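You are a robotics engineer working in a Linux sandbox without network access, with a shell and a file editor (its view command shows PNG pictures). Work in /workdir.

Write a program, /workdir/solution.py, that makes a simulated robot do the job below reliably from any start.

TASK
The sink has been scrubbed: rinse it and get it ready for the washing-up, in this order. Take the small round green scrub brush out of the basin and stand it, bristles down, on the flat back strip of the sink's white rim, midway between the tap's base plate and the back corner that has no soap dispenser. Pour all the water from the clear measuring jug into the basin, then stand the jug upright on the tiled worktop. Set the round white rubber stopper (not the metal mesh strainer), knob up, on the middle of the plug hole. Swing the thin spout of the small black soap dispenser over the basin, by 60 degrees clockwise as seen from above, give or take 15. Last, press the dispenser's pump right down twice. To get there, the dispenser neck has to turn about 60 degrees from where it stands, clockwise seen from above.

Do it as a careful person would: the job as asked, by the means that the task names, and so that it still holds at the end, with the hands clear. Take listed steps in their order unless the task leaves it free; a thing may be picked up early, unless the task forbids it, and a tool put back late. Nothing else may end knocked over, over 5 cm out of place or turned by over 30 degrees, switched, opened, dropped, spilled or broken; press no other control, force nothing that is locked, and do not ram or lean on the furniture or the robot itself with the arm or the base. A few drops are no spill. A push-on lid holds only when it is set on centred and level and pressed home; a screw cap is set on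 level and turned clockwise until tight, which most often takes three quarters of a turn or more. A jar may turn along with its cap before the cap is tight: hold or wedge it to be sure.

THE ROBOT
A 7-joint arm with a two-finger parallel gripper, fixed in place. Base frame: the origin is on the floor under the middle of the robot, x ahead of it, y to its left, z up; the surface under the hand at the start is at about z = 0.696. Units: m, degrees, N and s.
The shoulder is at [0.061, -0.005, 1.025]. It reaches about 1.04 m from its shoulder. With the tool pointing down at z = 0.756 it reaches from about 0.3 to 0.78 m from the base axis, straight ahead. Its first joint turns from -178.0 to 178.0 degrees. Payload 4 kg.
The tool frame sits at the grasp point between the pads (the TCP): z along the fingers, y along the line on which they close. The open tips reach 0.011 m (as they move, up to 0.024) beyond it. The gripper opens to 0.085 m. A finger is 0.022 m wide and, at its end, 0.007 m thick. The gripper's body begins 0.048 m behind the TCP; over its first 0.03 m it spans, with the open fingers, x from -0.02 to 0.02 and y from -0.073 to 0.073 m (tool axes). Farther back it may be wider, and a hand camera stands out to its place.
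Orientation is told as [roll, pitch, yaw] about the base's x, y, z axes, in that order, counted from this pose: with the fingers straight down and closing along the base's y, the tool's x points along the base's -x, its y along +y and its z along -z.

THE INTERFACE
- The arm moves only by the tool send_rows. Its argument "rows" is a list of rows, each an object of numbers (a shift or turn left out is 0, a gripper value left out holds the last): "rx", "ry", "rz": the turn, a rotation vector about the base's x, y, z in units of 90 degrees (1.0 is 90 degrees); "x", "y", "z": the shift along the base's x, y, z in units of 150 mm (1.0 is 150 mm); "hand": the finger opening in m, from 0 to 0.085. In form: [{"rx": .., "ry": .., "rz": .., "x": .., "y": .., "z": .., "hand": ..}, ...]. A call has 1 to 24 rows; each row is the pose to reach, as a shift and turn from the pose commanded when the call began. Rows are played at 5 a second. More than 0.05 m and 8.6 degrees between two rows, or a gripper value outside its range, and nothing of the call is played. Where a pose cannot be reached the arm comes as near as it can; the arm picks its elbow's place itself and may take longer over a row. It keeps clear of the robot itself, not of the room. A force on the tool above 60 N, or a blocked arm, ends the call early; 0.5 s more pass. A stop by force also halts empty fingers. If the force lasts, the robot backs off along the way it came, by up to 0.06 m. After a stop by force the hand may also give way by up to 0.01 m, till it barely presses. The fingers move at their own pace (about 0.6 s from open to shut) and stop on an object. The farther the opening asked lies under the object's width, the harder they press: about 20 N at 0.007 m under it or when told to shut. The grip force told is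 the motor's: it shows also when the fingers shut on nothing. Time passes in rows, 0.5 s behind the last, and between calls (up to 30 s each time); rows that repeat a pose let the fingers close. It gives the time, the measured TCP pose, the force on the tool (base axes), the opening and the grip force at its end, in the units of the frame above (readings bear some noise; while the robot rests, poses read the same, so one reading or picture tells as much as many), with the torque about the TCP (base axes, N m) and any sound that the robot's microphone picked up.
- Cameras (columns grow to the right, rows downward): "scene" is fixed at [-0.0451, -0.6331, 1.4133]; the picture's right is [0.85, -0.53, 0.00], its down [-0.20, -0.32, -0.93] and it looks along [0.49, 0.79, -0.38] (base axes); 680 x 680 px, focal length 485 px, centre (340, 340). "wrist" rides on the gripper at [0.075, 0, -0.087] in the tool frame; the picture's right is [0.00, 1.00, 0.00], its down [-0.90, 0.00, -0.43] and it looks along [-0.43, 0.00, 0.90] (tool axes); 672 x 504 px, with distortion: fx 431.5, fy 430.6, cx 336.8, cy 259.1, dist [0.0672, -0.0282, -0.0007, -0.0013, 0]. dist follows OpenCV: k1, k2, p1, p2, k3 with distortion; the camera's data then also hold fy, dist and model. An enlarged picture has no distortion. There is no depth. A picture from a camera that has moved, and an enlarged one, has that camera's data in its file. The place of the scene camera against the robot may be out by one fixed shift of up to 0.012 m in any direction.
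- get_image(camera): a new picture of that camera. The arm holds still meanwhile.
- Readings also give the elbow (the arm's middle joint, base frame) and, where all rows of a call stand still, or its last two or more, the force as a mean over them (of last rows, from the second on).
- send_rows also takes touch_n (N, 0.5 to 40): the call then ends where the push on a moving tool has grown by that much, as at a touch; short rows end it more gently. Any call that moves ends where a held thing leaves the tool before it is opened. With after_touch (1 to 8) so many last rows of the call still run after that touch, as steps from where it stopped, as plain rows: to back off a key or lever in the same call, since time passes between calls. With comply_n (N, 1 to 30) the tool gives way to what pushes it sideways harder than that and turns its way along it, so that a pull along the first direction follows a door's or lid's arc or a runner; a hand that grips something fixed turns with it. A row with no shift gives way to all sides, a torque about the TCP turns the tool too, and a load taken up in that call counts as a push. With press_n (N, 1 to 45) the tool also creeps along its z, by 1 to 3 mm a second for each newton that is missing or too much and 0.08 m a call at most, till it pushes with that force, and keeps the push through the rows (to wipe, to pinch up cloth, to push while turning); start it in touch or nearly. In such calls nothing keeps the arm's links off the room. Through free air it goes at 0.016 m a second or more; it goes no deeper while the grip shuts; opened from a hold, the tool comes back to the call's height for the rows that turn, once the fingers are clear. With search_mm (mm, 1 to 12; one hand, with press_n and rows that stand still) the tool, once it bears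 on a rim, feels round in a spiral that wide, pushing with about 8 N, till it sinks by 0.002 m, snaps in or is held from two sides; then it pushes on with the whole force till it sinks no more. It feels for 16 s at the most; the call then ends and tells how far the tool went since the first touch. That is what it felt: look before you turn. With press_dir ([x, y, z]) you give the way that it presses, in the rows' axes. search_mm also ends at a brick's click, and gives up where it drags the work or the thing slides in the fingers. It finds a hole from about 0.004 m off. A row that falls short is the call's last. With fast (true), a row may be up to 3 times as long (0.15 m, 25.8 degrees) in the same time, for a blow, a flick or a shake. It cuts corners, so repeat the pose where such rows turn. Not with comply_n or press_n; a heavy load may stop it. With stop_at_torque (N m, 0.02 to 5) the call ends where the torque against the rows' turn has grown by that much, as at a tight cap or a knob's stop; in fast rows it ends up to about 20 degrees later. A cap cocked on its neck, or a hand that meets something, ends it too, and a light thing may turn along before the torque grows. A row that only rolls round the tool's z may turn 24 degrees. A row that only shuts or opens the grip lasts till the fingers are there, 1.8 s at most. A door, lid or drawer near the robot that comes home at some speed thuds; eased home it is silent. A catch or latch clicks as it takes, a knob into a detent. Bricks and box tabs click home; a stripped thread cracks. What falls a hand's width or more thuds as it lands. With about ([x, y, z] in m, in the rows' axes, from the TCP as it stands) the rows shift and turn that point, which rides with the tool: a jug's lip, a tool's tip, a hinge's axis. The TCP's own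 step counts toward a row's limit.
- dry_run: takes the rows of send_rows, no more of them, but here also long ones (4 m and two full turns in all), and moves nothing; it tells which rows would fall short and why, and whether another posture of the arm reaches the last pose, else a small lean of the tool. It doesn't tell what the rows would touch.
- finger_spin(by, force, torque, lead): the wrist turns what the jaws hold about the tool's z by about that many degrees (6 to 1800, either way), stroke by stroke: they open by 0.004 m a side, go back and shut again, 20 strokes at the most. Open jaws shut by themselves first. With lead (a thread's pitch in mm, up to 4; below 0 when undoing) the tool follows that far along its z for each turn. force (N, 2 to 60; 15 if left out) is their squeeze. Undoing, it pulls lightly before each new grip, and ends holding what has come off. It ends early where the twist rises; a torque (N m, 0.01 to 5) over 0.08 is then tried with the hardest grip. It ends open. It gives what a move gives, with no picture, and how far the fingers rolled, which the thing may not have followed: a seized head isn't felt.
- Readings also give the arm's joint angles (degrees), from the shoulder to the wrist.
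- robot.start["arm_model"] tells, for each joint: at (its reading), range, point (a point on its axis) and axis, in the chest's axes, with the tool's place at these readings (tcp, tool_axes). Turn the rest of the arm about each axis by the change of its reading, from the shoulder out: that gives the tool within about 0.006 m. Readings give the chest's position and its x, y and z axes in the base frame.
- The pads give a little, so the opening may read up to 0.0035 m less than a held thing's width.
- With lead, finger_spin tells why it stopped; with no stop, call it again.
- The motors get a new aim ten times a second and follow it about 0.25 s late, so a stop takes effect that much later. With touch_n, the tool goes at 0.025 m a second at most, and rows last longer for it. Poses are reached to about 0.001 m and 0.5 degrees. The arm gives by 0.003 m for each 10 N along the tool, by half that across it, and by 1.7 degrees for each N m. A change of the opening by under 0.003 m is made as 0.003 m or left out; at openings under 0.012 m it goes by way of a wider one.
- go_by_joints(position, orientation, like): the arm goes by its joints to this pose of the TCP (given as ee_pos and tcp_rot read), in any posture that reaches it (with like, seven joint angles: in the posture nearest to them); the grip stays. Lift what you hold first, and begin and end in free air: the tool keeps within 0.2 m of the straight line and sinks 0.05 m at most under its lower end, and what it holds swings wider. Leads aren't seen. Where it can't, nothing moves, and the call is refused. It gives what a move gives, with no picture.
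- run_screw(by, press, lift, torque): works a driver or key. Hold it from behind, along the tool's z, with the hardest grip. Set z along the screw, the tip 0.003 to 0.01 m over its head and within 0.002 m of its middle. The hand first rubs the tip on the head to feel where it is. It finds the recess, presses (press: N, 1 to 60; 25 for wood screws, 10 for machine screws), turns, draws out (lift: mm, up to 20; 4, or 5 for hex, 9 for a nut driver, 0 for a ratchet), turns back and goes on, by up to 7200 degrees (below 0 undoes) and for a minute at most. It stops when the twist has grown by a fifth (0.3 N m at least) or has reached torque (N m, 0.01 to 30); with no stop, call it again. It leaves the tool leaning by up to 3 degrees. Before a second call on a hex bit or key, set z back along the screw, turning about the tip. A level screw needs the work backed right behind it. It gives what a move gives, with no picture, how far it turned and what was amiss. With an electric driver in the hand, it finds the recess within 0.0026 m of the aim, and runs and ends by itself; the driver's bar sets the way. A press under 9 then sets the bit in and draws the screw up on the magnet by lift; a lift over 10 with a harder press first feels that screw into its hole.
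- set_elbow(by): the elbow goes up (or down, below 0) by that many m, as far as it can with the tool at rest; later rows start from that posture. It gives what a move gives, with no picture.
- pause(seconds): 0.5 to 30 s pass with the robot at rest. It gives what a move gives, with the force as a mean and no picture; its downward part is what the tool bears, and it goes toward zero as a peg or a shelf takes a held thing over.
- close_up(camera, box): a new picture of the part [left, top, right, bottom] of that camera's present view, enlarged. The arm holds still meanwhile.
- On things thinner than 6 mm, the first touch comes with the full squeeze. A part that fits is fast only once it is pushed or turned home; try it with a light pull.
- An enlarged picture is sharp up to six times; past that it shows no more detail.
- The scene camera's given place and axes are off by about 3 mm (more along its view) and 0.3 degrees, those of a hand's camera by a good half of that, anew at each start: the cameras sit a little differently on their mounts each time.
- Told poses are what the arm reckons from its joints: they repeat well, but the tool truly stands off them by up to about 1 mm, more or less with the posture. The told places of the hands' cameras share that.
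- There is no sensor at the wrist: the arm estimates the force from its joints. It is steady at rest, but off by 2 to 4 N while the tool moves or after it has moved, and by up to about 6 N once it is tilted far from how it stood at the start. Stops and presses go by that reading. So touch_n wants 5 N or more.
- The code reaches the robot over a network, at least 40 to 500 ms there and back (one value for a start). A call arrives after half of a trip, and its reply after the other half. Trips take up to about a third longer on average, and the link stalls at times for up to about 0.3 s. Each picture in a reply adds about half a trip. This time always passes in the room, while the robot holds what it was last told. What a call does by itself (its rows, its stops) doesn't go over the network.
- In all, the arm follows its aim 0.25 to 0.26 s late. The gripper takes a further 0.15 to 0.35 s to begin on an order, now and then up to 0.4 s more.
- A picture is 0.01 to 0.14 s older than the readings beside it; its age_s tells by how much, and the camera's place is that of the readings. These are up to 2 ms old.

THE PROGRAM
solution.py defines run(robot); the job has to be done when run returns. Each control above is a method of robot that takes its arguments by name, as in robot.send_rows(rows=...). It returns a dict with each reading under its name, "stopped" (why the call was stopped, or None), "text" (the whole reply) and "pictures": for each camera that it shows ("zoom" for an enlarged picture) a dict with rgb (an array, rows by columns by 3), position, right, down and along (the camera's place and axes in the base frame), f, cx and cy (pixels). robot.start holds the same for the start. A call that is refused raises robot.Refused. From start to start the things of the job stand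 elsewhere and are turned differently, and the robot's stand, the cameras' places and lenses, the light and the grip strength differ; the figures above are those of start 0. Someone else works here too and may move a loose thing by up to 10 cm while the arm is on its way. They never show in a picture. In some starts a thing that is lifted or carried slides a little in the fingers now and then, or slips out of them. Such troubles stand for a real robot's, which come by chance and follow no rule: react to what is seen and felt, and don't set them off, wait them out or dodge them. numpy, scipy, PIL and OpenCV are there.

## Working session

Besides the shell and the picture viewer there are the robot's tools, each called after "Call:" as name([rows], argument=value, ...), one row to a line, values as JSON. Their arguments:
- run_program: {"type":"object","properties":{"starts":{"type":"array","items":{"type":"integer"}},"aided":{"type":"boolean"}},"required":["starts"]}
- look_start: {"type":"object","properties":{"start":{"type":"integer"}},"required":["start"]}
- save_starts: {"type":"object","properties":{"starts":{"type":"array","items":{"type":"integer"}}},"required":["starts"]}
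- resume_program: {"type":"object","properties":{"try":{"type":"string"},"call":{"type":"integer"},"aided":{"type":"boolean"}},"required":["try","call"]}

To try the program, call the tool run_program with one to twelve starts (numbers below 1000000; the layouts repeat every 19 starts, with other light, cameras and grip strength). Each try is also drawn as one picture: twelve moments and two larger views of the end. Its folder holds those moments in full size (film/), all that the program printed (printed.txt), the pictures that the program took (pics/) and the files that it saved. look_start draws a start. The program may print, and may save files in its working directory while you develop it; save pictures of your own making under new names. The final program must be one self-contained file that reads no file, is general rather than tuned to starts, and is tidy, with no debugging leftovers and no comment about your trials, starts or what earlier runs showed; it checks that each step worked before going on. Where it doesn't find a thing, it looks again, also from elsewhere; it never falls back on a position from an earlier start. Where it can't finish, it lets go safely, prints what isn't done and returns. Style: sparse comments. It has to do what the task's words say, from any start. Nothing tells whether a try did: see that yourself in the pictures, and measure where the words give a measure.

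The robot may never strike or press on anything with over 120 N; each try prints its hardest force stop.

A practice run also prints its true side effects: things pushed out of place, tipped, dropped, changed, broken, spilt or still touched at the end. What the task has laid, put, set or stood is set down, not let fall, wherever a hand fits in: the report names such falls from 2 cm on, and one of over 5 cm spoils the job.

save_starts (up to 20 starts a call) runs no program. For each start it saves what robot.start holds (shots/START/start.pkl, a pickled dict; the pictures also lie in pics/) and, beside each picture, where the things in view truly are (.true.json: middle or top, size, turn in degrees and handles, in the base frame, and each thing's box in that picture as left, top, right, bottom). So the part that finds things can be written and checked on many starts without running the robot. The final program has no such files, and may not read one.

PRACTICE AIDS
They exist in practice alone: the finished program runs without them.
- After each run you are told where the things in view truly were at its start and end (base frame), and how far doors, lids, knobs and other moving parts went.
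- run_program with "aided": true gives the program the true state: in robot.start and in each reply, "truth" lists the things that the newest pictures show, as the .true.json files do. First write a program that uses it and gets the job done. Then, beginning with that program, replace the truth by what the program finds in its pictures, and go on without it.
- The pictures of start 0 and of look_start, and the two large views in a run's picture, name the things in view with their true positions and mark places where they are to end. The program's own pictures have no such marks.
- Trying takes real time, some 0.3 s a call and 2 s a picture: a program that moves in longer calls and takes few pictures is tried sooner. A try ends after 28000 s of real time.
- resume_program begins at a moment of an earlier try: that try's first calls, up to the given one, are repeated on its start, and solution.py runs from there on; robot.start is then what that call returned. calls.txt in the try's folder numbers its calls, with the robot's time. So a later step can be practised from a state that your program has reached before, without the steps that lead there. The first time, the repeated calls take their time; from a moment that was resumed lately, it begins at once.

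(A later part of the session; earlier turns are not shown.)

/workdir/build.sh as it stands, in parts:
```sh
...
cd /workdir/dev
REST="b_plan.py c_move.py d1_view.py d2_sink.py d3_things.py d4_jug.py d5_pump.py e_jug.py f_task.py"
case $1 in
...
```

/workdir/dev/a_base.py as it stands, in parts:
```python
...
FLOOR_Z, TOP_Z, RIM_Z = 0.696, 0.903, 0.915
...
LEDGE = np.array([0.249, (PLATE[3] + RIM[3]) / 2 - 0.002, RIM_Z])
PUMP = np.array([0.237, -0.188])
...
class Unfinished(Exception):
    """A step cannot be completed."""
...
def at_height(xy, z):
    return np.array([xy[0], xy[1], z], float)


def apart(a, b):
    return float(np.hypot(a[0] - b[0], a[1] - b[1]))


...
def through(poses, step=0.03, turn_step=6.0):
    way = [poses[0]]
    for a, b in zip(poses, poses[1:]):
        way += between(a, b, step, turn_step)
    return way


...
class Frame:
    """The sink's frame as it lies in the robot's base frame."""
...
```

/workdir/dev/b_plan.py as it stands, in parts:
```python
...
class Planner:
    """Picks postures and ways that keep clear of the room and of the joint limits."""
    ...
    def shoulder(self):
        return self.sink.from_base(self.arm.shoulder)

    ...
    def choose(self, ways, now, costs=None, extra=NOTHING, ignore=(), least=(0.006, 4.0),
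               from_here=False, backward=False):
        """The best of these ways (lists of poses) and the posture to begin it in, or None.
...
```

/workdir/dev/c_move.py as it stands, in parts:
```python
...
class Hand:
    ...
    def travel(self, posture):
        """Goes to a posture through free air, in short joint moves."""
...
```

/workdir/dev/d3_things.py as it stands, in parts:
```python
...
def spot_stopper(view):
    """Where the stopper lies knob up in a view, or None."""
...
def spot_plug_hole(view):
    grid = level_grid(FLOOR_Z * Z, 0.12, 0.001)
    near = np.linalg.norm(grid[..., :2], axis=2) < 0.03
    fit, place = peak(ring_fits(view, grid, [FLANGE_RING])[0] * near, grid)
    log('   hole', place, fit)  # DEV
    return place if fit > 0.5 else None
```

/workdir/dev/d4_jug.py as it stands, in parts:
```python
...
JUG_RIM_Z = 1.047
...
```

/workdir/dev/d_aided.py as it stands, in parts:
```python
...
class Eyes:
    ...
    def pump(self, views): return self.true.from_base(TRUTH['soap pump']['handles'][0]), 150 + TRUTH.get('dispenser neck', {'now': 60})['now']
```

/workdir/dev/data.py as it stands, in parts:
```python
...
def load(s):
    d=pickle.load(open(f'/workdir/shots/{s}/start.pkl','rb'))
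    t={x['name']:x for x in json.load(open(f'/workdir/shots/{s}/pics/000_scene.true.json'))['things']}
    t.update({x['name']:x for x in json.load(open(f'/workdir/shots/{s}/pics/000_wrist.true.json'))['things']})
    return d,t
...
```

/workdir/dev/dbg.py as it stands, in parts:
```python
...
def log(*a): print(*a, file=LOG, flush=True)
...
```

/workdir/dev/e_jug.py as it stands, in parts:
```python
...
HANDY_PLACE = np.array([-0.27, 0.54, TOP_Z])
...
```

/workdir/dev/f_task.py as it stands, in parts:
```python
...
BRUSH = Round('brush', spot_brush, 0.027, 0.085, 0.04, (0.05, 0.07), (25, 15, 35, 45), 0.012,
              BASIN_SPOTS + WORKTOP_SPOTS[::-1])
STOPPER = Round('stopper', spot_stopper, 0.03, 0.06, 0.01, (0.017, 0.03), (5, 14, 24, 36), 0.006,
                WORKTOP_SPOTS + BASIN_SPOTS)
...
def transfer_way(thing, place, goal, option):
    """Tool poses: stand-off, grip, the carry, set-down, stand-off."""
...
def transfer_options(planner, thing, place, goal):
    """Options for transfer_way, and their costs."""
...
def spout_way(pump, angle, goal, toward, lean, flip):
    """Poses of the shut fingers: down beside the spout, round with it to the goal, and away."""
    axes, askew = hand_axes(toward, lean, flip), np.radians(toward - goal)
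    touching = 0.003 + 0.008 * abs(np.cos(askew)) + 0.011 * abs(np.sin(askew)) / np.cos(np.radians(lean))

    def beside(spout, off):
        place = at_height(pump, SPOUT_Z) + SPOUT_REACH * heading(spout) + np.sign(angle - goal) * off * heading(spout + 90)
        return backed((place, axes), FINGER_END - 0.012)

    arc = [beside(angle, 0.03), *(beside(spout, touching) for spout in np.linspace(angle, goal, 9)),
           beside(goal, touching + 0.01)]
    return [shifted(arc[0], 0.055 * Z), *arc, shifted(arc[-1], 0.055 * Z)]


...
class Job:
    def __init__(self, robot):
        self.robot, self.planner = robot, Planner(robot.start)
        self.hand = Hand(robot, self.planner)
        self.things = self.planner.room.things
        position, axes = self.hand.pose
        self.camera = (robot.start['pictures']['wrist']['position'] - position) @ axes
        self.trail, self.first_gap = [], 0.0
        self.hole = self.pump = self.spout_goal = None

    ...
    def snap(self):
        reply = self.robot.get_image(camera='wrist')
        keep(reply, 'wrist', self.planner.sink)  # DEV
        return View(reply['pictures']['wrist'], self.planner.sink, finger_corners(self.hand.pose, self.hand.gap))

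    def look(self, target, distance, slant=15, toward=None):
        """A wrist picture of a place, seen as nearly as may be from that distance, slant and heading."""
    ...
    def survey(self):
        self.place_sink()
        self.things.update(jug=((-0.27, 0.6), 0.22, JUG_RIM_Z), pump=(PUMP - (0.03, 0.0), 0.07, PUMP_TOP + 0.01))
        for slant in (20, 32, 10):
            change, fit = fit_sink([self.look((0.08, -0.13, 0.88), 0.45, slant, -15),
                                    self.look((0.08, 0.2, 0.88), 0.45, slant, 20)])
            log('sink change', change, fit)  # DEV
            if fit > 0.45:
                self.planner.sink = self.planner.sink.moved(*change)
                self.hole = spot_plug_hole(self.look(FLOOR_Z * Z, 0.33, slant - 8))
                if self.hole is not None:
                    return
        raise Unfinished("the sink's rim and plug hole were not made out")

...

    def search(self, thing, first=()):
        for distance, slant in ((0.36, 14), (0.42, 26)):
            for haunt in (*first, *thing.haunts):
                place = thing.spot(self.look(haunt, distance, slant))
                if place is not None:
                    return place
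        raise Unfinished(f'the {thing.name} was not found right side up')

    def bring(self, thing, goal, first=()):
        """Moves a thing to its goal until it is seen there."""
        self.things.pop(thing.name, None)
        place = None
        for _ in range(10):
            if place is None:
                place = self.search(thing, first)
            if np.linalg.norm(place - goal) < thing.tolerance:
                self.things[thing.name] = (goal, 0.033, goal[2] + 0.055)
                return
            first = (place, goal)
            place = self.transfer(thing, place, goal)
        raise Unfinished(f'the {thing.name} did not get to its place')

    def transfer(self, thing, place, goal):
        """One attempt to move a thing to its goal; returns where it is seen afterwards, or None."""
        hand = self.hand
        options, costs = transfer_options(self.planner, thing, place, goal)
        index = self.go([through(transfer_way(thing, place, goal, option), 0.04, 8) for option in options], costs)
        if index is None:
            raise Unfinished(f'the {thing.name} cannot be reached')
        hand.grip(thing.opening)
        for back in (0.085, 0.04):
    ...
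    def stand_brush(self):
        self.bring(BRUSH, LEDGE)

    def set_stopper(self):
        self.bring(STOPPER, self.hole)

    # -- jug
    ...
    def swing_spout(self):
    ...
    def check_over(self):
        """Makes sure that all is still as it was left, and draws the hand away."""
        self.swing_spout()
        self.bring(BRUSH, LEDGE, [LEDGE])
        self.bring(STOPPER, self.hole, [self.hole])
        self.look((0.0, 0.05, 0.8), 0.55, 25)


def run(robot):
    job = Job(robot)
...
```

Call:
run_program(starts=[31,28,33,29,23,35], aided=true)

```text
start 31: the program ran to its end; ended at 389 s after 176 calls; force stops 0; side effects: none; picture: runs/013_start31/film.png
truly, at the start (base frame, m): palm scrub brush middle [0.707, -0.008, 0.723], turned -42.0 degrees; sink ledge top [0.832, 0.325, 0.915], turned -90.0 degrees; measuring jug middle [0.304, 0.597, 0.975], turned -2.0 degrees; white sink middle [0.656, 0.099, 0.673], turned -90.0 degrees; rubber sink stopper middle [0.64, 0.51, 0.917], turned -90.0 degrees; plug hole top [0.583, 0.081, 0.696], turned -90.0 degrees; dispenser neck middle [0.82, -0.107, 0.942], turned to 60.0 degrees (shut 0.0, open 60.0); soap pump middle [0.816, -0.109, 0.961], slid to -0.0 (shut 0.0, open 0.013); tap spout middle [0.71, 0.1, 1.256], turned to 0.0 degrees (shut 0.0, open 55.0)
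truly, at the end (base frame, m): palm scrub brush middle [0.833, 0.328, 0.942], turned -17.0 degrees; sink ledge top [0.832, 0.325, 0.915], turned -90.0 degrees; measuring jug middle [0.298, 0.595, 0.975], turned -103.0 degrees; white sink middle [0.656, 0.099, 0.673], turned -90.0 degrees; rubber sink stopper middle [0.585, 0.082, 0.71], turned -126.0 degrees; plug hole top [0.583, 0.081, 0.696], turned -90.0 degrees; dispenser neck middle [0.82, -0.107, 0.942], turned to -4.1 degrees (shut 0.0, open 60.0); soap pump middle [0.816, -0.105, 0.961], slid to -0.0 (shut 0.0, open 0.013); tap spout middle [0.71, 0.1, 1.256], turned to 0.0 degrees (shut 0.0, open 55.0); tap lever middle [0.825, 0.026, 1.05], turned to 0.0 degrees (shut 0.0, open 28.0); temperature knob middle [0.82, 0.036, 1.018], turned to -0.0 degrees (shut 0.0, open 80.0)
truly, parts that move: dispenser neck turns from 0 (shut) to 60 (open) degrees: 60 at the start, -4.1 to 60 on the way, -4.1 at the end; soap pump slides from 0 (shut) to 13 (open) mm: -0 at the start, -0 to 13 on the way, -0 at the end; tap spout turns from 0 (shut) to 55 (open) degrees: 0 at the start, 0 to 0 on the way, 0 at the end; tap lever turns from 0 (shut) to 28 (open) degrees: 0 at the start, 0 to 0 on the way, 0 at the end; temperature knob turns from 0 (shut) to 80 (open) degrees: -0 at the start, -0 to -0 on the way, -0 at the end; cream cleanser flip lid turns from 0 (shut) to 150 (open) degrees: -0 at the start, -0 to -0 on the way, -0 at the end; spray bottle trigger turns from 0 (shut) to 20 (open) degrees: -0 at the start, -0 to -0 on the way, -0 at the end; top drawer slides from 0 (shut) to 640 (open) mm: 0 at the start, 0 to 0 on the way, 0 at the end
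All steps are done.

start 28: the program ran to its end; ended at 356 s after 177 calls; force stops 0; side effects: none; picture: runs/013_start28/film.png
truly, at the start (base frame, m): palm scrub brush middle [0.654, -0.051, 0.723], turned 168.0 degrees; sink ledge top [0.782, 0.325, 0.915], turned -90.0 degrees; measuring jug middle [0.223, 0.76, 0.975], turned -106.0 degrees; white sink middle [0.606, 0.099, 0.673], turned -90.0 degrees; rubber sink stopper middle [0.59, 0.51, 0.917], turned -90.0 degrees; plug hole top [0.533, 0.081, 0.696], turned -90.0 degrees; soap pump middle [0.766, -0.109, 0.961], slid to -0.0 (shut 0.0, open 0.013); tap spout middle [0.66, 0.1, 1.256], turned to 0.0 degrees (shut 0.0, open 55.0)
truly, at the end (base frame, m): palm scrub brush middle [0.783, 0.327, 0.942], turned -163.0 degrees; sink ledge top [0.782, 0.325, 0.915], turned -90.0 degrees; measuring jug middle [0.244, 0.592, 0.975], turned -113.0 degrees; white sink middle [0.606, 0.099, 0.673], turned -90.0 degrees; rubber sink stopper middle [0.534, 0.081, 0.71], turned -102.0 degrees; plug hole top [0.533, 0.081, 0.696], turned -90.0 degrees; dispenser neck middle [0.77, -0.107, 0.942], turned to -4.9 degrees (shut 0.0, open 60.0); soap pump middle [0.766, -0.104, 0.961], slid to -0.0 (shut 0.0, open 0.013); tap spout middle [0.66, 0.1, 1.256], turned to 0.0 degrees (shut 0.0, open 55.0); tap lever middle [0.775, 0.026, 1.05], turned to 0.0 degrees (shut 0.0, open 28.0); temperature knob middle [0.77, 0.036, 1.018], turned to -0.0 degrees (shut 0.0, open 80.0)
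truly, parts that move: soap pump slides from 0 (shut) to 13 (open) mm: -0 at the start, -0 to 13 on the way, -0 at the end; tap spout turns from 0 (shut) to 55 (open) degrees: 0 at the start, 0 to 0 on the way, 0 at the end; tap lever turns from 0 (shut) to 28 (open) degrees: 0 at the start, 0 to 0 on the way, 0 at the end; temperature knob turns from 0 (shut) to 80 (open) degrees: -0 at the start, -0 to -0 on the way, -0 at the end; dispenser neck turns from 0 (shut) to 60 (open) degrees: 60 at the start, -4.9 to 60 on the way, -4.9 at the end; cream cleanser flip lid turns from 0 (shut) to 150 (open) degrees: -0 at the start, -0 to -0 on the way, -0 at the end; spray bottle trigger turns from 0 (shut) to 20 (open) degrees: -0 at the start, -0 to -0 on the way, -0 at the end; top drawer slides from 0 (shut) to 640 (open) mm: 0 at the start, 0 to 0 on the way, 0 at the end
All steps are done.

start 33: the program ran to its end; ended at 393 s after 193 calls; force stops 0; side effects: none; picture: runs/013_start33/film.png
truly, at the start (base frame, m): palm scrub brush middle [0.66, -0.098, 0.724], turned 31.0 degrees; sink ledge top [0.782, 0.275, 0.915], turned -90.0 degrees; measuring jug middle [0.245, 0.717, 0.975], turned -116.0 degrees; white sink middle [0.606, 0.049, 0.673], turned -90.0 degrees; rubber sink stopper middle [0.59, 0.46, 0.917], turned -90.0 degrees; plug hole top [0.533, 0.031, 0.696], turned -90.0 degrees; soap pump middle [0.766, -0.159, 0.961], slid to -0.0 (shut 0.0, open 0.013); tap spout middle [0.66, 0.05, 1.256], turned to 0.0 degrees (shut 0.0, open 55.0)
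truly, at the end (base frame, m): palm scrub brush middle [0.781, 0.272, 0.942], turned 61.0 degrees; sink ledge top [0.782, 0.275, 0.915], turned -90.0 degrees; measuring jug middle [0.251, 0.546, 0.975], turned -100.0 degrees; white sink middle [0.606, 0.049, 0.673], turned -90.0 degrees; rubber sink stopper middle [0.534, 0.029, 0.71], turned -161.0 degrees; plug hole top [0.533, 0.031, 0.696], turned -90.0 degrees; dispenser neck middle [0.77, -0.157, 0.942], turned to -4.6 degrees (shut 0.0, open 60.0); soap pump middle [0.766, -0.155, 0.961], slid to -0.0 (shut 0.0, open 0.013); tap spout middle [0.66, 0.05, 1.256], turned to 0.0 degrees (shut 0.0, open 55.0); tap lever middle [0.775, -0.024, 1.05], turned to 0.0 degrees (shut 0.0, open 28.0); temperature knob middle [0.769, -0.014, 1.018], turned to -0.0 degrees (shut 0.0, open 80.0)
truly, parts that move: soap pump slides from 0 (shut) to 13 (open) mm: -0 at the start, -0 to 13 on the way, -0 at the end; tap spout turns from 0 (shut) to 55 (open) degrees: 0 at the start, 0 to 0 on the way, 0 at the end; tap lever turns from 0 (shut) to 28 (open) degrees: 0 at the start, 0 to 0 on the way, 0 at the end; temperature knob turns from 0 (shut) to 80 (open) degrees: -0 at the start, -0 to -0 on the way, -0 at the end; dispenser neck turns from 0 (shut) to 60 (open) degrees: 60 at the start, -4.6 to 60 on the way, -4.6 at the end; window sash turns from 0 (shut) to 80 (open) degrees: 0 at the start, 0 to 0 on the way, 0 at the end; top drawer slides from 0 (shut) to 640 (open) mm: 0 at the start, 0 to 0 on the way, 0 at the end; left sink cupboard door turns from 0 (shut) to 88 (open) degrees: 0 at the start, 0 to 0 on the way, 0 at the end
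All steps are done.

start 29: the program ran to its end; ended at 330 s after 157 calls; force stops 0; side effects: none; picture: runs/013_start29/film.png
truly, at the start (base frame, m): palm scrub brush middle [0.657, -0.078, 0.723], turned -82.0 degrees; sink ledge top [0.782, 0.275, 0.915], turned -90.0 degrees; measuring jug middle [0.275, 0.568, 0.975], turned -151.0 degrees; white sink middle [0.605, 0.049, 0.673], turned -90.0 degrees; rubber sink stopper middle [0.59, 0.46, 0.917], turned -90.0 degrees; plug hole top [0.533, 0.031, 0.696], turned -90.0 degrees; soap pump middle [0.766, -0.159, 0.961], slid to -0.0 (shut 0.0, open 0.013); sponge middle [0.465, 0.56, 0.919]; tap spout middle [0.66, 0.05, 1.256], turned to 0.0 degrees (shut 0.0, open 55.0)
truly, at the end (base frame, m): palm scrub brush middle [0.781, 0.279, 0.942], turned -31.0 degrees; sink ledge top [0.782, 0.275, 0.915], turned -90.0 degrees; measuring jug middle [0.271, 0.566, 0.975], turned -150.0 degrees; white sink middle [0.605, 0.049, 0.673], turned -90.0 degrees; rubber sink stopper middle [0.535, 0.033, 0.71], turned -160.0 degrees; plug hole top [0.533, 0.031, 0.696], turned -90.0 degrees; dispenser neck middle [0.77, -0.157, 0.942], turned to -3.9 degrees (shut 0.0, open 60.0); soap pump middle [0.766, -0.154, 0.961], slid to -0.0 (shut 0.0, open 0.013); tap spout middle [0.66, 0.05, 1.256], turned to 0.0 degrees (shut 0.0, open 55.0); tap lever middle [0.775, -0.023, 1.05], turned to 0.0 degrees (shut 0.0, open 28.0); temperature knob middle [0.769, -0.013, 1.018], turned to -0.0 degrees (shut 0.0, open 80.0)
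truly, parts that move: soap pump slides from 0 (shut) to 13 (open) mm: -0 at the start, -0 to 13 on the way, -0 at the end; tap spout turns from 0 (shut) to 55 (open) degrees: 0 at the start, 0 to 0 on the way, 0 at the end; tap lever turns from 0 (shut) to 28 (open) degrees: 0 at the start, 0 to 0 on the way, 0 at the end; temperature knob turns from 0 (shut) to 80 (open) degrees: -0 at the start, -0 to -0 on the way, -0 at the end; dispenser neck turns from 0 (shut) to 60 (open) degrees: 60 at the start, -3.9 to 60 on the way, -3.9 at the end; cream cleanser flip lid turns from 0 (shut) to 150 (open) degrees: -0 at the start, -0 to -0 on the way, -0 at the end; spray bottle trigger turns from 0 (shut) to 20 (open) degrees: -0 at the start, -0 to -0 on the way, -0 at the end; top drawer slides from 0 (shut) to 640 (open) mm: 0 at the start, 0 to 0 on the way, 0 at the end
All steps are done.

start 23: the program ran to its end; ended at 330 s after 161 calls; force stops 0; side effects: none; picture: runs/013_start23/film.png
truly, at the start (base frame, m): palm scrub brush middle [0.705, -0.111, 0.723], turned 76.0 degrees; sink ledge top [0.832, 0.225, 0.915], turned -90.0 degrees; measuring jug middle [0.298, 0.577, 0.975], turned 11.0 degrees; white sink middle [0.655, -0.001, 0.673], turned -90.0 degrees; rubber sink stopper middle [0.64, 0.41, 0.917], turned -90.0 degrees; plug hole top [0.583, -0.019, 0.696], turned -90.0 degrees; dispenser neck middle [0.82, -0.207, 0.942], turned to 60.0 degrees (shut 0.0, open 60.0); soap pump middle [0.816, -0.209, 0.961], slid to -0.0 (shut 0.0, open 0.013); tap spout middle [0.71, 0.0, 1.256], turned to 0.0 degrees (shut 0.0, open 55.0)
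truly, at the end (base frame, m): palm scrub brush middle [0.831, 0.226, 0.942], turned 124.0 degrees; sink ledge top [0.832, 0.225, 0.915], turned -90.0 degrees; measuring jug middle [0.297, 0.494, 0.975], turned -103.0 degrees; white sink middle [0.655, -0.001, 0.673], turned -90.0 degrees; rubber sink stopper middle [0.585, -0.02, 0.71], turned -159.0 degrees; plug hole top [0.583, -0.019, 0.696], turned -90.0 degrees; dispenser neck middle [0.82, -0.207, 0.942], turned to -2.8 degrees (shut 0.0, open 60.0); soap pump middle [0.816, -0.205, 0.961], slid to -0.0 (shut 0.0, open 0.013); tap spout middle [0.71, 0.0, 1.256], turned to 0.0 degrees (shut 0.0, open 55.0); tap lever middle [0.825, -0.074, 1.05], turned to 0.0 degrees (shut 0.0, open 28.0); temperature knob middle [0.819, -0.064, 1.018], turned to -0.0 degrees (shut 0.0, open 80.0)
truly, parts that move: dispenser neck turns from 0 (shut) to 60 (open) degrees: 60 at the start, -2.9 to 60 on the way, -2.8 at the end; soap pump slides from 0 (shut) to 13 (open) mm: -0 at the start, -0 to 13 on the way, -0 at the end; tap spout turns from 0 (shut) to 55 (open) degrees: 0 at the start, 0 to 0 on the way, 0 at the end; tap lever turns from 0 (shut) to 28 (open) degrees: 0 at the start, 0 to 0 on the way, 0 at the end; temperature knob turns from 0 (shut) to 80 (open) degrees: -0 at the start, -0 to -0 on the way, -0 at the end; top drawer slides from 0 (shut) to 640 (open) mm: 0 at the start, 0 to 0 on the way, 0 at the end; second drawer slides from 0 (shut) to 640 (open) mm: 0 at the start, 0 to 0 on the way, 0 at the end; left sink cupboard door turns from 0 (shut) to 88 (open) degrees: 0 at the start, 0 to 0 on the way, 0 at the end
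All steps are done.

start 35: the program ran to its end; ended at 376 s after 182 calls; force stops 0; side effects: none; picture: runs/013_start35/film.png
truly, at the start (base frame, m): palm scrub brush middle [0.656, -0.008, 0.723], turned 163.0 degrees; sink ledge top [0.782, 0.325, 0.915], turned -90.0 degrees; measuring jug middle [0.267, 0.625, 0.975], turned -83.0 degrees; white sink middle [0.606, 0.099, 0.673], turned -90.0 degrees; rubber sink stopper middle [0.59, 0.51, 0.917], turned -90.0 degrees; plug hole top [0.533, 0.081, 0.696], turned -90.0 degrees; dispenser neck middle [0.77, -0.107, 0.942], turned to 60.0 degrees (shut 0.0, open 60.0); soap pump middle [0.766, -0.109, 0.961], slid to -0.0 (shut 0.0, open 0.013); tap spout middle [0.66, 0.1, 1.256], turned to 0.0 degrees (shut 0.0, open 55.0); tap lever middle [0.775, 0.026, 1.05], turned to 0.0 degrees (shut 0.0, open 28.0)
truly, at the end (base frame, m): palm scrub brush middle [0.785, 0.334, 0.942], turned -146.0 degrees; sink ledge top [0.782, 0.325, 0.915], turned -90.0 degrees; measuring jug middle [0.267, 0.624, 0.975], turned -83.0 degrees; white sink middle [0.606, 0.099, 0.673], turned -90.0 degrees; rubber sink stopper middle [0.529, 0.083, 0.71], turned -154.0 degrees; plug hole top [0.533, 0.081, 0.696], turned -90.0 degrees; dispenser neck middle [0.77, -0.107, 0.942], turned to -2.9 degrees (shut 0.0, open 60.0); soap pump middle [0.766, -0.105, 0.961], slid to -0.0 (shut 0.0, open 0.013); tap spout middle [0.66, 0.1, 1.256], turned to 0.0 degrees (shut 0.0, open 55.0)
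truly, parts that move: dispenser neck turns from 0 (shut) to 60 (open) degrees: 60 at the start, -3 to 60 on the way, -2.9 at the end; soap pump slides from 0 (shut) to 13 (open) mm: -0 at the start, -0 to 13 on the way, -0 at the end; tap spout turns from 0 (shut) to 55 (open) degrees: 0 at the start, 0 to 0 on the way, 0 at the end; tap lever turns from 0 (shut) to 28 (open) degrees: 0 at the start, 0 to 0 on the way, 0 at the end; temperature knob turns from 0 (shut) to 80 (open) degrees: -0 at the start, -0 to -0 on the way, -0 at the end; cream cleanser flip lid turns from 0 (shut) to 150 (open) degrees: -0 at the start, -0 to -0 on the way, -0 at the end; spray bottle trigger turns from 0 (shut) to 20 (open) degrees: -0 at the start, -0 to -0 on the way, -0 at the end; top drawer slides from 0 (shut) to 640 (open) mm: 0 at the start, 0 to 0 on the way, 0 at the end
All steps are done.
```

```bash
cd /workdir && python3 dev/summ.py 013
```

```text
013_start23 grip 32 t1 [][] shift t4 t5 MOVED jug (-0.285, 0.596, 0.975)->(-0.284, 0.518, 0.975) at 12 [(0, 0)][] t2 t3 p13.7/14.3 p13.8/20.8 p13.5/12.7 p13.6/19.6 tilts j0 j0 j104 All steps are done.|
013_start28 grip 28 t10 t7 t7 [][] shift t7 t6 MOVED jug (-0.31, 0.679, 0.975)->(-0.285, 0.52, 0.975) at 12 [(0, 0)][] t24 t24 t4 p13.9/18.8 p14.0/27. p13.9/18. p14.0/25.9 tilts j0 j0 j107 All steps are done.|
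013_start29 grip 40 t0 [(0, 0)][] t2 t3 p14.1/14.6 p14.2/22.4 p14.1/13.6 p14.2/21.7 tilts j0 j1 j105 All steps are done.|
013_start31 grip 26 t-0 [][] shift t5 t4 [(0, 0)][] t2 t4 p13.6/12.3 p13.8/19.5 p13.7/12.7 p13.8/19.2 tilts j0 j0 j105 All steps are done.|
013_start33 grip 27 t0 [][] shift t24 t24 MOVED jug (-0.288, 0.686, 0.975)->(-0.281, 0.52, 0.975) at 12 [(0, 0)][] [(0, 0)][] t9 t8 t5 t5 p13.4/16.4 p13.5/25.1 p13.3/16.8 p13.4/24.7 tilts j1 j1 j105 All steps are done.|
013_start35 grip 40 MOVED brush (0.123, -0.089, 0.723)->(0.067, -0.102, 0.723) at 4 MOVED brush (0.067, -0.102, 0.723)->(0.068, -0.1, 0.758) at 7 t0 MOVED brush (0.068, -0.1, 0.758)->(0.252, 0.253, 0.942) at 8 [(0, 0)][] t1 t4 t4 p14.1/14.8 p14.2/22.4 p14.2/15.3 p14.4/23.7 t3 tilts j1 j1 j104 All steps are done.|
```

```bash
cd /workdir && cat > lg.sh <<'E'
#!/bin/bash
# usage: lg.sh run_dir from_step [to_step]
awk -v a="##### $2" -v b="##### $3" '$0==a{p=1} $0==b{p=0} p' runs/$1/log.txt | grep -v "hop off\|^choice" | sed -E 's/ q \[[^]]*\]//; s/ T \[[^]]*\]//; s/stopped in row [0-9]+: the force on the tool changed by as much.*/TOUCH/; s/dispenser neck.*//; s/soap pump.*//; s/array//g; s/np.float64//g; s/ +/ /g' | cut -c1-${W:-200}
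E
chmod +x lg.sh; ./lg.sh 013_start35 set_stopper swing_spout | sed -E 's/brush \[[^;]*;//; s/jug \[[^;]*;//'; ./lg.sh 013_start35 check_over | grep -v "^ t" | sed -E 's/jug \[[^;]*;//'; grep hole runs/013_start35/log.txt
```

```text
##### set_stopper
 t 185.5 [-0.0238 0.3562 1.1382] z [ 0.38 0.37 -0.85] F [-1.8 2.8 -0.2] gap 0.0851 0.0 
shot 18 wrist  stopper [0.057 0.429 0.917] yaw -90.0 tilt 0;  
 fits [(0.94, ([0.0604, 0.4261, 0.903 ]))]
 t 191.9 [0.0356 0.4025 1.0108] z [ 0.29 0.28 -0.91] F [-1. 2.3 -0.2] gap 0.0851 0.1 
 t 193.4 [0.0354 0.4023 1.0107] z [ 0.29 0.28 -0.91] F [-1. 2.4 -0.3] gap 0.0605 0.0 
 t 194.3 [0.0354 0.4024 1.0107] z [ 0.29 0.28 -0.91] F [-1. 2.3 -0.5] gap 0.0605 0.0 
shot 19 wrist  stopper [0.057 0.429 0.917] yaw -90.0 tilt 0;  
 fits [(0.85, ([0.0612, 0.4275, 0.903 ]))]
 t 197.8 [0.0498 0.4166 0.9705] z [ 0.29 0.28 -0.91] F [-2.3 2.5 -0.5] gap 0.0605 0.1 
shot 20 wrist  stopper [0.057 0.429 0.917] yaw -90.0 tilt 0;  
 fits [(0.71, ([0.0603, 0.4276, 0.903 ]))]
 t 199.4 [0.0481 0.4162 0.9698] z [ 0.29 0.28 -0.91] F [-2.1 2.5 -1.4] gap 0.0605 0.0 
 t 201.8 [0.061 0.4279 0.9334] z [ 0.29 0.28 -0.91] F [-1.6 2. 0.3] gap 0.0605 0.1 
 t 203.5 [0.0605 0.4282 0.9364] z [ 0.3 0.28 -0.91] F [-1.6 3.2 3.7] gap 0.0227 39.3 
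 t 205.0 [0.0598 0.427 0.9794] z [ 0.29 0.27 -0.92] F [-2.4 2.1 0.2] gap 0.0227 40.1 
shot 21 wrist  stopper [0.056 0.427 0.961] yaw -90.0 tilt 1;  
 t 210.9 [-0.0156 0.0952 0.7613] z [ 0.34 0.24 -0.91] F [-2.3 2.9 -0.3] gap 0.0224 40.1 
 t 212.4 [-0.0004 0.0006 0.7614] z [ 0.35 0.22 -0.91] F [-2.2 3. -1.1] gap 0.0224 40.2 
 t 216.3 [-0.0001 0.0004 0.7301] z [ 0.35 0.21 -0.91] F [-1.5 1.4 1.2] gap 0.0227 39.4 TOUCH
touch 0.0040999999999999925
 t 217.6 [-0.0002 0.0003 0.7299] z [ 0.35 0.21 -0.91] F [-1.1 1.9 1. ] gap 0.0227 40.3 TOUCH
touch 0.0039000000000000146
 t 219.1 [-0.0002 0.0003 0.73 ] z [ 0.35 0.21 -0.91] F [-0.8 1.8 0.5] gap 0.0598 0.1 
 t 223.1 [-0.0304 -0.019 0.8036] z [ 0.35 0.22 -0.91] F [-1.3 3.2 0. ] gap 0.0598 0.0 
 t 224.6 [-0.0305 -0.0185 0.8035] z [ 0.34 0.22 -0.91] F [-1.1 2.5 0.2] gap 0.0847 0.0 
shot 22 wrist  stopper [-0.008 -0.002 0.71 ] yaw -99.0 tilt 0;  
 fits [(0.86, ([-0.0049, -0.0039, 0.696 ]))]
##### check_over
shot 27 wrist brush [0.252 0.253 0.942] yaw -146.0 tilt 0; stopper [-0.008 -0.002 0.71 ] yaw -99.0 tilt 0;  
shot 28 wrist brush [0.252 0.253 0.942] yaw -146.0 tilt 0; stopper [-0.008 -0.002 0.71 ] yaw -99.0 tilt 0;  
 pump [ 0.239 -0.1927] 152.5 0.6749616265296936 0.8849801
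spout off -3.0
shot 29 wrist brush [0.252 0.253 0.942] yaw -146.0 tilt 0; stopper [-0.008 -0.002 0.71 ] yaw -99.0 tilt 0;  
 fits [(0.9, ([0.2552, 0.2499, 0.915 ]))]
shot 30 wrist brush [0.252 0.253 0.942] yaw -146.0 tilt 0; stopper [-0.008 -0.002 0.71 ] yaw -99.0 tilt 0;  
 fits [(0.88, ([-0.0106, -0.0015, 0.696 ]))]
shot 31 wrist brush [0.252 0.253 0.942] yaw -146.0 tilt 0; stopper [-0.008 -0.002 0.71 ] yaw -99.0 tilt 0;  
 fits [(0.82, ([-0.0055, -0.0021, 0.696 ]))]
shot 32 wrist brush [0.252 0.253 0.942] yaw -146.0 tilt 0; stopper [-0.008 -0.002 0.71 ] yaw -99.0 tilt 0;  
 fits [(0.75, ([-0.0057, -0.002 , 0.696 ]))]
shot 33 wrist brush [0.252 0.253 0.942] yaw -146.0 tilt 0; stopper [-0.008 -0.002 0.739] yaw -99.0 tilt 0;  
touch 0.0030999999999999917
shot 34 wrist brush [0.252 0.253 0.942] yaw -146.0 tilt 0; stopper [-0.004 0.002 0.71 ] yaw -154.0 tilt 0;  
 fits [(0.88, ([-0.0006, -0.0013, 0.696 ]))]
shot 35 wrist brush [0.252 0.253 0.942] yaw -146.0 tilt 0; stopper [-0.004 0.002 0.71 ] yaw -154.0 tilt 0;  
   hole [-0.001  0.     0.696] 0.9966738
```

```bash
cd /workdir/dev && cat t8.py; cat lib0.py | head -40; sed -n 1,30p d5_pump.py; cat two.sh
```

```text
import sys,time
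for f in ('a_base','b_plan','e_jug'): exec(open(f+'.py').read())
from data import load
rng=np.random.default_rng(int(sys.argv[1]))
for s in map(int,sys.argv[2:]):
    st,t=load(s); pl=Planner(st); pl.sink=Frame(*t['plug hole']['top'][:2],t['white sink']['yaw']+90)
    pl.room.things.update(pump=(PUMP - (0.03, 0.0), 0.07, .99),brush=((.249,.244),.035,.97))
    now=np.radians(st['joint angles']); row=[]; t0=time.time()
    j=t['measuring jug']; yaw=j['yaw']-pl.sink.yaw; jugs=[Jug(at_height(pl.sink.from_base(j['centre'])-.014*heading(yaw),TOP_Z),yaw)]
    jugs+=[Jug(np.array([rng.uniform(-.32,-.22),rng.uniform(.5,.72),TOP_Z]),rng.uniform(0,360)) for _ in range(5)]
    for jug in jugs:
        txt='%.2f,%.2f,%3d:'%(*jug.centre[:2],jug.yaw%360)
        for k in range(4):
            plan=plan_pour(pl,jug,now)
            if plan: txt+=' P%.1f'%plan[0].cost; break
            sh=plan_shift(pl,jug,now)
            if not sh: txt+=' NONE'; break
            jug=Jug(HANDY_PLACE,jug.yaw+sh[2]); txt+=' S(%d,%d)%.1f>%d'%(sh[1].side,sh[1].lean,sh[0].cost,jug.yaw%360)
        row.append(txt)
    print('%2d'%s,pl.shoulder.round(2)[:2],' | '.join(row),'%.0fs'%((time.time()-t0)/6),flush=True)
import numpy as np, cv2, pickle
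from scipy.spatial.transform import Rotation as Rot
DOWN=np.diag([-1.,1.,-1.])
def rot_of(rpy): return Rot.from_euler('xyz',rpy,degrees=True).as_matrix()@DOWN
def rpy_of(R): return Rot.from_matrix(R@DOWN).as_euler('xyz',degrees=True)
def turn(axis,deg):
    a=np.array(axis,float); return Rot.from_rotvec(a/np.linalg.norm(a)*np.radians(deg)).as_matrix()
def Rz(d): return turn([0,0,1],d)
class Arm:
    def __init__(s,robot):
        s.r=robot; s.last=robot.start; s.p=np.array(s.last['ee_pos']); s.R=rot_of(s.last['tcp_rot']); s.shots=[]
        s.truth={t['name']:t for t in robot.start.get('truth',[])}
    def note(s,res,tag=''):
        s.last=res
        for t in res.get('truth',[]) or []: s.truth[t['name']]=t
        print(tag,'t',res['clock'],res['ee_pos'],res['tcp_rot'],'q',res['joint angles'],'F',res['force'],'T',res['ft_torque'],'gap',res['finger_gap'],res['grip_force'],res['stopped'],list(res.get('pictures',{})))
        return res
    def sync(s):
        s.p=np.array(s.last['ee_pos']); s.R=rot_of(s.last['tcp_rot'])
    def path(s,poses,hand=None,**kw):
        for i in range(0,len(poses),24):
            rows=[]
            for p,R in poses[i:i+24]:
                d=(p-s.p)/0.15; w=Rot.from_matrix(R@s.R.T).as_rotvec()/(np.pi/2)
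                row=dict(x=d[0],y=d[1],z=d[2],rx=w[0],ry=w[1],rz=w[2])
                if hand is not None: row['hand']=hand
                rows.append({k:float(v) for k,v in row.items()})
            res=s.note(s.r.send_rows(rows=rows,**kw),'rows')
            s.p,s.R=np.array(p),R
            if res['stopped'] or np.linalg.norm(s.p-res['ee_pos'])>0.01:
                print(res['text']); s.sync(); break
        return res
    def go(s,p=None,R=None,step=0.04,dstep=7,hand=None,**kw):
        p=s.p if p is None else np.array(p,float); R=s.R if R is None else R
        w=Rot.from_matrix(R@s.R.T).as_rotvec()
        n=int(max(1,np.ceil(np.linalg.norm(p-s.p)/step),np.ceil(np.degrees(np.linalg.norm(w))/dstep)))
        return s.path([(s.p+(p-s.p)*k/n,Rot.from_rotvec(w*k/n).as_matrix()@s.R) for k in range(1,n+1)],hand,**kw)
    def joints(s,p,R,like=None):
        kw={} if like is None else dict(like=[float(x) for x in like])
        res=s.note(s.r.go_by_joints(position=[float(x) for x in p],orientation=[float(x) for x in rpy_of(R)],**kw),'joints')


# ---------------------------------------------------------------- finding the dispenser

PUMP_BODY = [lathed([(0.017, 0.969), (0.017, 0.974), (0.01, PUMP_TOP)]), lathed([(0.011, 0.92), (0.011, 0.97)]),
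             lathed([(0.0254, RIM_Z), (0.0254, 0.917)])]
SPOUT_REACH, SPOUT_Z = 0.055, 0.97
SPOUT = np.vstack([np.linspace((0.036, -0.0005, 0.972), (SPOUT_REACH, 0, SPOUT_Z), 10),
                   np.linspace((SPOUT_REACH, 0, SPOUT_Z), (0.086, -0.004, 0.958), 16)[1:]])


def spot_pump(views):
    """The dispenser's axis and the heading of its spout, or None."""
    darks = [np.clip(4 * (np.nanpercentile(view.light, 80) - blur(view.light, 0.6)) - 2.3, 0, 1) for view in views]

    def body(xy):
        return np.mean([overlap(view, dark, [part + at_height(xy, 0) for part in PUMP_BODY])
                        for view, dark in zip(views, darks)])

    centre, fit = polish(body, PUMP, (0.004, 0.004))
    angles = np.arange(0, 360, 0.5)
    across = SPOUT + np.array([0, 0.006, -0.006])[:, None, None, None] * Y
    points = across @ turn(Z, angles).transpose(0, 2, 1) + at_height(centre, 0)
    samples = np.nan_to_num([view.sample(blur(dark, 2.5), points) for view, dark in zip(views, darks)])
    shows = (samples[:, 0] - samples[:, 1:].mean(1)).mean((0, 2))
    log('   pump', centre, angles[shows.argmax()], fit, shows.max())  # DEV
    return (centre, angles[shows.argmax()]) if fit > 0.4 and shows.max() > 0.5 else None
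#!/bin/bash
export OMP_NUM_THREADS=1 OPENBLAS_NUM_THREADS=1; f=$1; shift
(python3 $f 0 "$@" > /tmp/a.txt 2>&1 & python3 $f 1 "$@" > /tmp/b.txt 2>&1; wait); cat /tmp/a.txt /tmp/b.txt | sed -E 's/ +/ /g' | cut -c1-220 | head -${N:-50}
```

```bash
cd /workdir/dev && python3 - <<'E'
s=open('f_task.py').read()
s=s.replace("touching = 0.003 + 0.008 * abs","touching = 0.0062 + 0.008 * abs")
s=s.replace("self.hole = self.pump = self.spout_goal = None","self.hole = self.over_hole = self.pump = self.spout_goal = None")
s=s.replace("""                self.hole = spot_plug_hole(self.look(FLOOR_Z * Z, 0.33, slant - 8))
""","""                self.hole = spot_plug_hole(self.look(FLOOR_Z * Z, 0.33, slant - 8))
                self.over_hole = self.hand.posture
""")
a=s.index("    def bring(self"); b=s.index("    def transfer(self")
s=s[:a]+'''    def bring(self, thing, goal, place=None):
        """Moves a thing until it is seen at its goal, and returns where it is seen."""
        self.things.pop(thing.name, None)
        likely = ()
        for _ in range(10):
            if place is None:
                place = self.search(thing, likely)
            if np.linalg.norm(place - goal) < thing.tolerance:
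                self.things[thing.name] = (goal, 0.033, goal[2] + 0.055)
                return place
            likely = (place, goal)
            place = self.transfer(thing, place, goal)
        raise Unfinished(f'the {thing.name} did not get to its place')

'''+s[b:]
s=s.replace('''    def set_stopper(self):
        self.bring(STOPPER, self.hole)
''','''    def stopper_miss(self):
        """How far the stopper lies off the plug hole; both are seen from one pose, so camera errors cancel."""
        self.hand.travel(self.over_hole)
        place = spot_stopper(self.snap())
        log('miss', place is not None and place - self.hole)  # DEV
        return None if place is None else place - self.hole

    def set_stopper(self):
        goal, place = self.hole, None
        for _ in range(4):
            place = self.bring(STOPPER, goal, place)
            miss = self.stopper_miss()
            if miss is None or np.linalg.norm(miss) > 0.03:
                goal, place = self.hole, None
            elif np.linalg.norm(miss) > STOPPER.tolerance:
                goal = place - miss
            else:
                return
        raise Unfinished('the stopper is not centred on the plug hole')
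''')
s=s.replace('''        self.swing_spout()
        self.bring(BRUSH, LEDGE, [LEDGE])
        self.bring(STOPPER, self.hole, [self.hole])
''','''        self.swing_spout()
        if apart(self.search(BRUSH, [LEDGE]), LEDGE) > 0.025:
            self.stand_brush()
        miss = self.stopper_miss()
        if miss is None or np.linalg.norm(miss) > 0.01:
            self.set_stopper()
''')
s=s.replace("def search(self, thing, first=()):","def search(self, thing, likely):").replace("for haunt in (*first, *thing.haunts):","for haunt in (*likely, *thing.haunts):")
open('f_task.py','w').write(s)
E
cat > t9.py <<'E'
import sys,time
log=lambda *a:None
for f in 'a_base b_plan c_move d1_view d2_sink d3_things d4_jug d5_pump e_jug f_task'.split(): exec(open(f+'.py').read())
from data import load
half=int(sys.argv[1]); rng=np.random.default_rng(half)
for s in list(range(19))[half::2]:
    st,t=load(s); pl=Planner(st); pl.sink=Frame(*t['plug hole']['top'][:2],t['white sink']['yaw']+90)
    pl.room.things.update(pump=(PUMP - (0.03, 0.0), 0.07, .99),jug=((-0.27, 0.6), 0.22, JUG_RIM_Z))
    now=np.radians(st['joint angles']); row=[]; t0=time.time()
    def test(thing,p,goal):
        options,costs=transfer_options(pl,thing,p,goal)
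        c=pl.choose([through(transfer_way(thing,p,goal,o),.04,8) for o in options],now,costs)
        return '%.2f,%.2f:%s'%(p[0],p[1],'NONE' if c is None else '%.0f'%(c.clearance*1000))
    for p in [(.135,-.2),(.135,-.05),(.03,-.2),(.135,.05),(-.02,-.1)]: row.append(test(BRUSH,at_height(p,FLOOR_Z),LEDGE))
    row.append('||'); pl.room.things.update(jug=(HANDY_PLACE,.105,JUG_RIM_Z),brush=(LEDGE,.033,.97))
    for p in [(.157,.429),(.057,.52),(-.043,.429),(.13,.48),(.12,.4)]: row.append(test(STOPPER,at_height(p,TOP_Z),FLOOR_Z*Z))
    row.append(test(STOPPER,at_height((.01,.01),FLOOR_Z),FLOOR_Z*Z))
    print('%2d'%s,pl.shoulder.round(2)[:2],' '.join(row),'%.0fs'%((time.time()-t0)/11),flush=True)
E
time ./two.sh t9.py
```

```text
 0 [-0.47 -0.03] 0.14,-0.20:NONE 0.14,-0.05:15 0.03,-0.20:12 0.14,0.05:15 -0.02,-0.10:12 || 0.16,0.43:NONE 0.06,0.52:NONE -0.04,0.43:29 0.13,0.48:8 0.12,0.40:29 0.01,0.01:42 2s
 2 [-0.52 -0.03] 0.14,-0.20:NONE 0.14,-0.05:16 0.03,-0.20:NONE 0.14,0.05:18 -0.02,-0.10:12 || 0.16,0.43:NONE 0.06,0.52:NONE -0.04,0.43:32 0.13,0.48:NONE 0.12,0.40:29 0.01,0.01:42 2s
 4 [-0.52 0.02] 0.14,-0.20:NONE 0.14,-0.05:20 0.03,-0.20:9 0.14,0.05:15 -0.02,-0.10:16 || 0.16,0.43:NONE 0.06,0.52:NONE -0.04,0.43:21 0.13,0.48:NONE 0.12,0.40:25 0.01,0.01:38 2s
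 6 [-0.47 -0.03] 0.14,-0.20:NONE 0.14,-0.05:15 0.03,-0.20:12 0.14,0.05:18 -0.02,-0.10:12 || 0.16,0.43:NONE 0.06,0.52:NONE -0.04,0.43:29 0.13,0.48:8 0.12,0.40:29 0.01,0.01:42 2s
 8 [-0.47 -0.08] 0.14,-0.20:NONE 0.14,-0.05:15 0.03,-0.20:14 0.14,0.05:20 -0.02,-0.10:10 || 0.16,0.43:6 0.06,0.52:NONE -0.04,0.43:29 0.13,0.48:NONE 0.12,0.40:30 0.01,0.01:43 2s
10 [-0.47 -0.03] 0.14,-0.20:NONE 0.14,-0.05:15 0.03,-0.20:12 0.14,0.05:18 -0.02,-0.10:12 || 0.16,0.43:NONE 0.06,0.52:NONE -0.04,0.43:29 0.13,0.48:8 0.12,0.40:29 0.01,0.01:42 2s
12 [-0.52 -0.08] 0.14,-0.20:NONE 0.14,-0.05:19 0.03,-0.20:NONE 0.14,0.05:20 -0.02,-0.10:NONE || 0.16,0.43:NONE 0.06,0.52:NONE -0.04,0.43:30 0.13,0.48:NONE 0.12,0.40:27 0.01,0.01:44 2s
14 [-0.47 -0.03] 0.14,-0.20:NONE 0.14,-0.05:15 0.03,-0.20:12 0.14,0.05:15 -0.02,-0.10:15 || 0.16,0.43:NONE 0.06,0.52:NONE -0.04,0.43:32 0.13,0.48:8 0.12,0.40:30 0.01,0.01:40 2s
16 [-0.47 -0.08] 0.14,-0.20:NONE 0.14,-0.05:19 0.03,-0.20:14 0.14,0.05:20 -0.02,-0.10:10 || 0.16,0.43:6 0.06,0.52:NONE -0.04,0.43:29 0.13,0.48:NONE 0.12,0.40:30 0.01,0.01:43 2s
18 [-0.47 -0.08] 0.14,-0.20:NONE 0.14,-0.05:19 0.03,-0.20:14 0.14,0.05:20 -0.02,-0.10:10 || 0.16,0.43:NONE 0.06,0.52:NONE -0.04,0.43:29 0.13,0.48:NONE 0.12,0.40:30 0.01,0.01:43 2s
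 1 [-0.47 -0.08] 0.14,-0.20:NONE 0.14,-0.05:15 0.03,-0.20:14 0.14,0.05:12 -0.02,-0.10:10 || 0.16,0.43:6 0.06,0.52:NONE -0.04,0.43:29 0.13,0.48:NONE 0.12,0.40:30 0.01,0.01:37 2s
 3 [-0.47 0.02] 0.14,-0.20:NONE 0.14,-0.05:20 0.03,-0.20:9 0.14,0.05:15 -0.02,-0.10:17 || 0.16,0.43:10 0.06,0.52:7 -0.04,0.43:21 0.13,0.48:7 0.12,0.40:21 0.01,0.01:42 2s
 5 [-0.47 0.02] 0.14,-0.20:NONE 0.14,-0.05:20 0.03,-0.20:9 0.14,0.05:15 -0.02,-0.10:17 || 0.16,0.43:10 0.06,0.52:7 -0.04,0.43:21 0.13,0.48:7 0.12,0.40:21 0.01,0.01:42 2s
 7 [-0.47 0.02] 0.14,-0.20:NONE 0.14,-0.05:20 0.03,-0.20:9 0.14,0.05:15 -0.02,-0.10:21 || 0.16,0.43:10 0.06,0.52:7 -0.04,0.43:21 0.13,0.48:7 0.12,0.40:21 0.01,0.01:42 2s
 9 [-0.47 -0.08] 0.14,-0.20:NONE 0.14,-0.05:19 0.03,-0.20:14 0.14,0.05:20 -0.02,-0.10:12 || 0.16,0.43:6 0.06,0.52:NONE -0.04,0.43:29 0.13,0.48:NONE 0.12,0.40:30 0.01,0.01:34 2s
11 [-0.49 0.11] 0.14,-0.20:NONE 0.14,-0.05:15 0.03,-0.20:6 0.14,0.05:15 -0.02,-0.10:22 || 0.16,0.43:11 0.06,0.52:8 -0.04,0.43:28 0.13,0.48:7 0.12,0.40:28 0.01,0.01:44 3s
13 [-0.52 0.02] 0.14,-0.20:NONE 0.14,-0.05:15 0.03,-0.20:8 0.14,0.05:15 -0.02,-0.10:14 || 0.16,0.43:NONE 0.06,0.52:NONE -0.04,0.43:32 0.13,0.48:NONE 0.12,0.40:27 0.01,0.01:41 2s
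15 [-0.47 -0.03] 0.14,-0.20:NONE 0.14,-0.05:15 0.03,-0.20:12 0.14,0.05:18 -0.02,-0.10:12 || 0.16,0.43:NONE 0.06,0.52:NONE -0.04,0.43:29 0.13,0.48:8 0.12,0.40:29 0.01,0.01:42 2s
17 [-0.49 0.21] 0.14,-0.20:NONE 0.14,-0.05:15 0.03,-0.20:7 0.14,0.05:15 -0.02,-0.10:19 || 0.16,0.43:14 0.06,0.52:7 -0.04,0.43:26 0.13,0.48:7 0.12,0.40:26 0.01,0.01:44 3s
real	3m40.833s
user	6m53.919s
sys	0m5.755s
```

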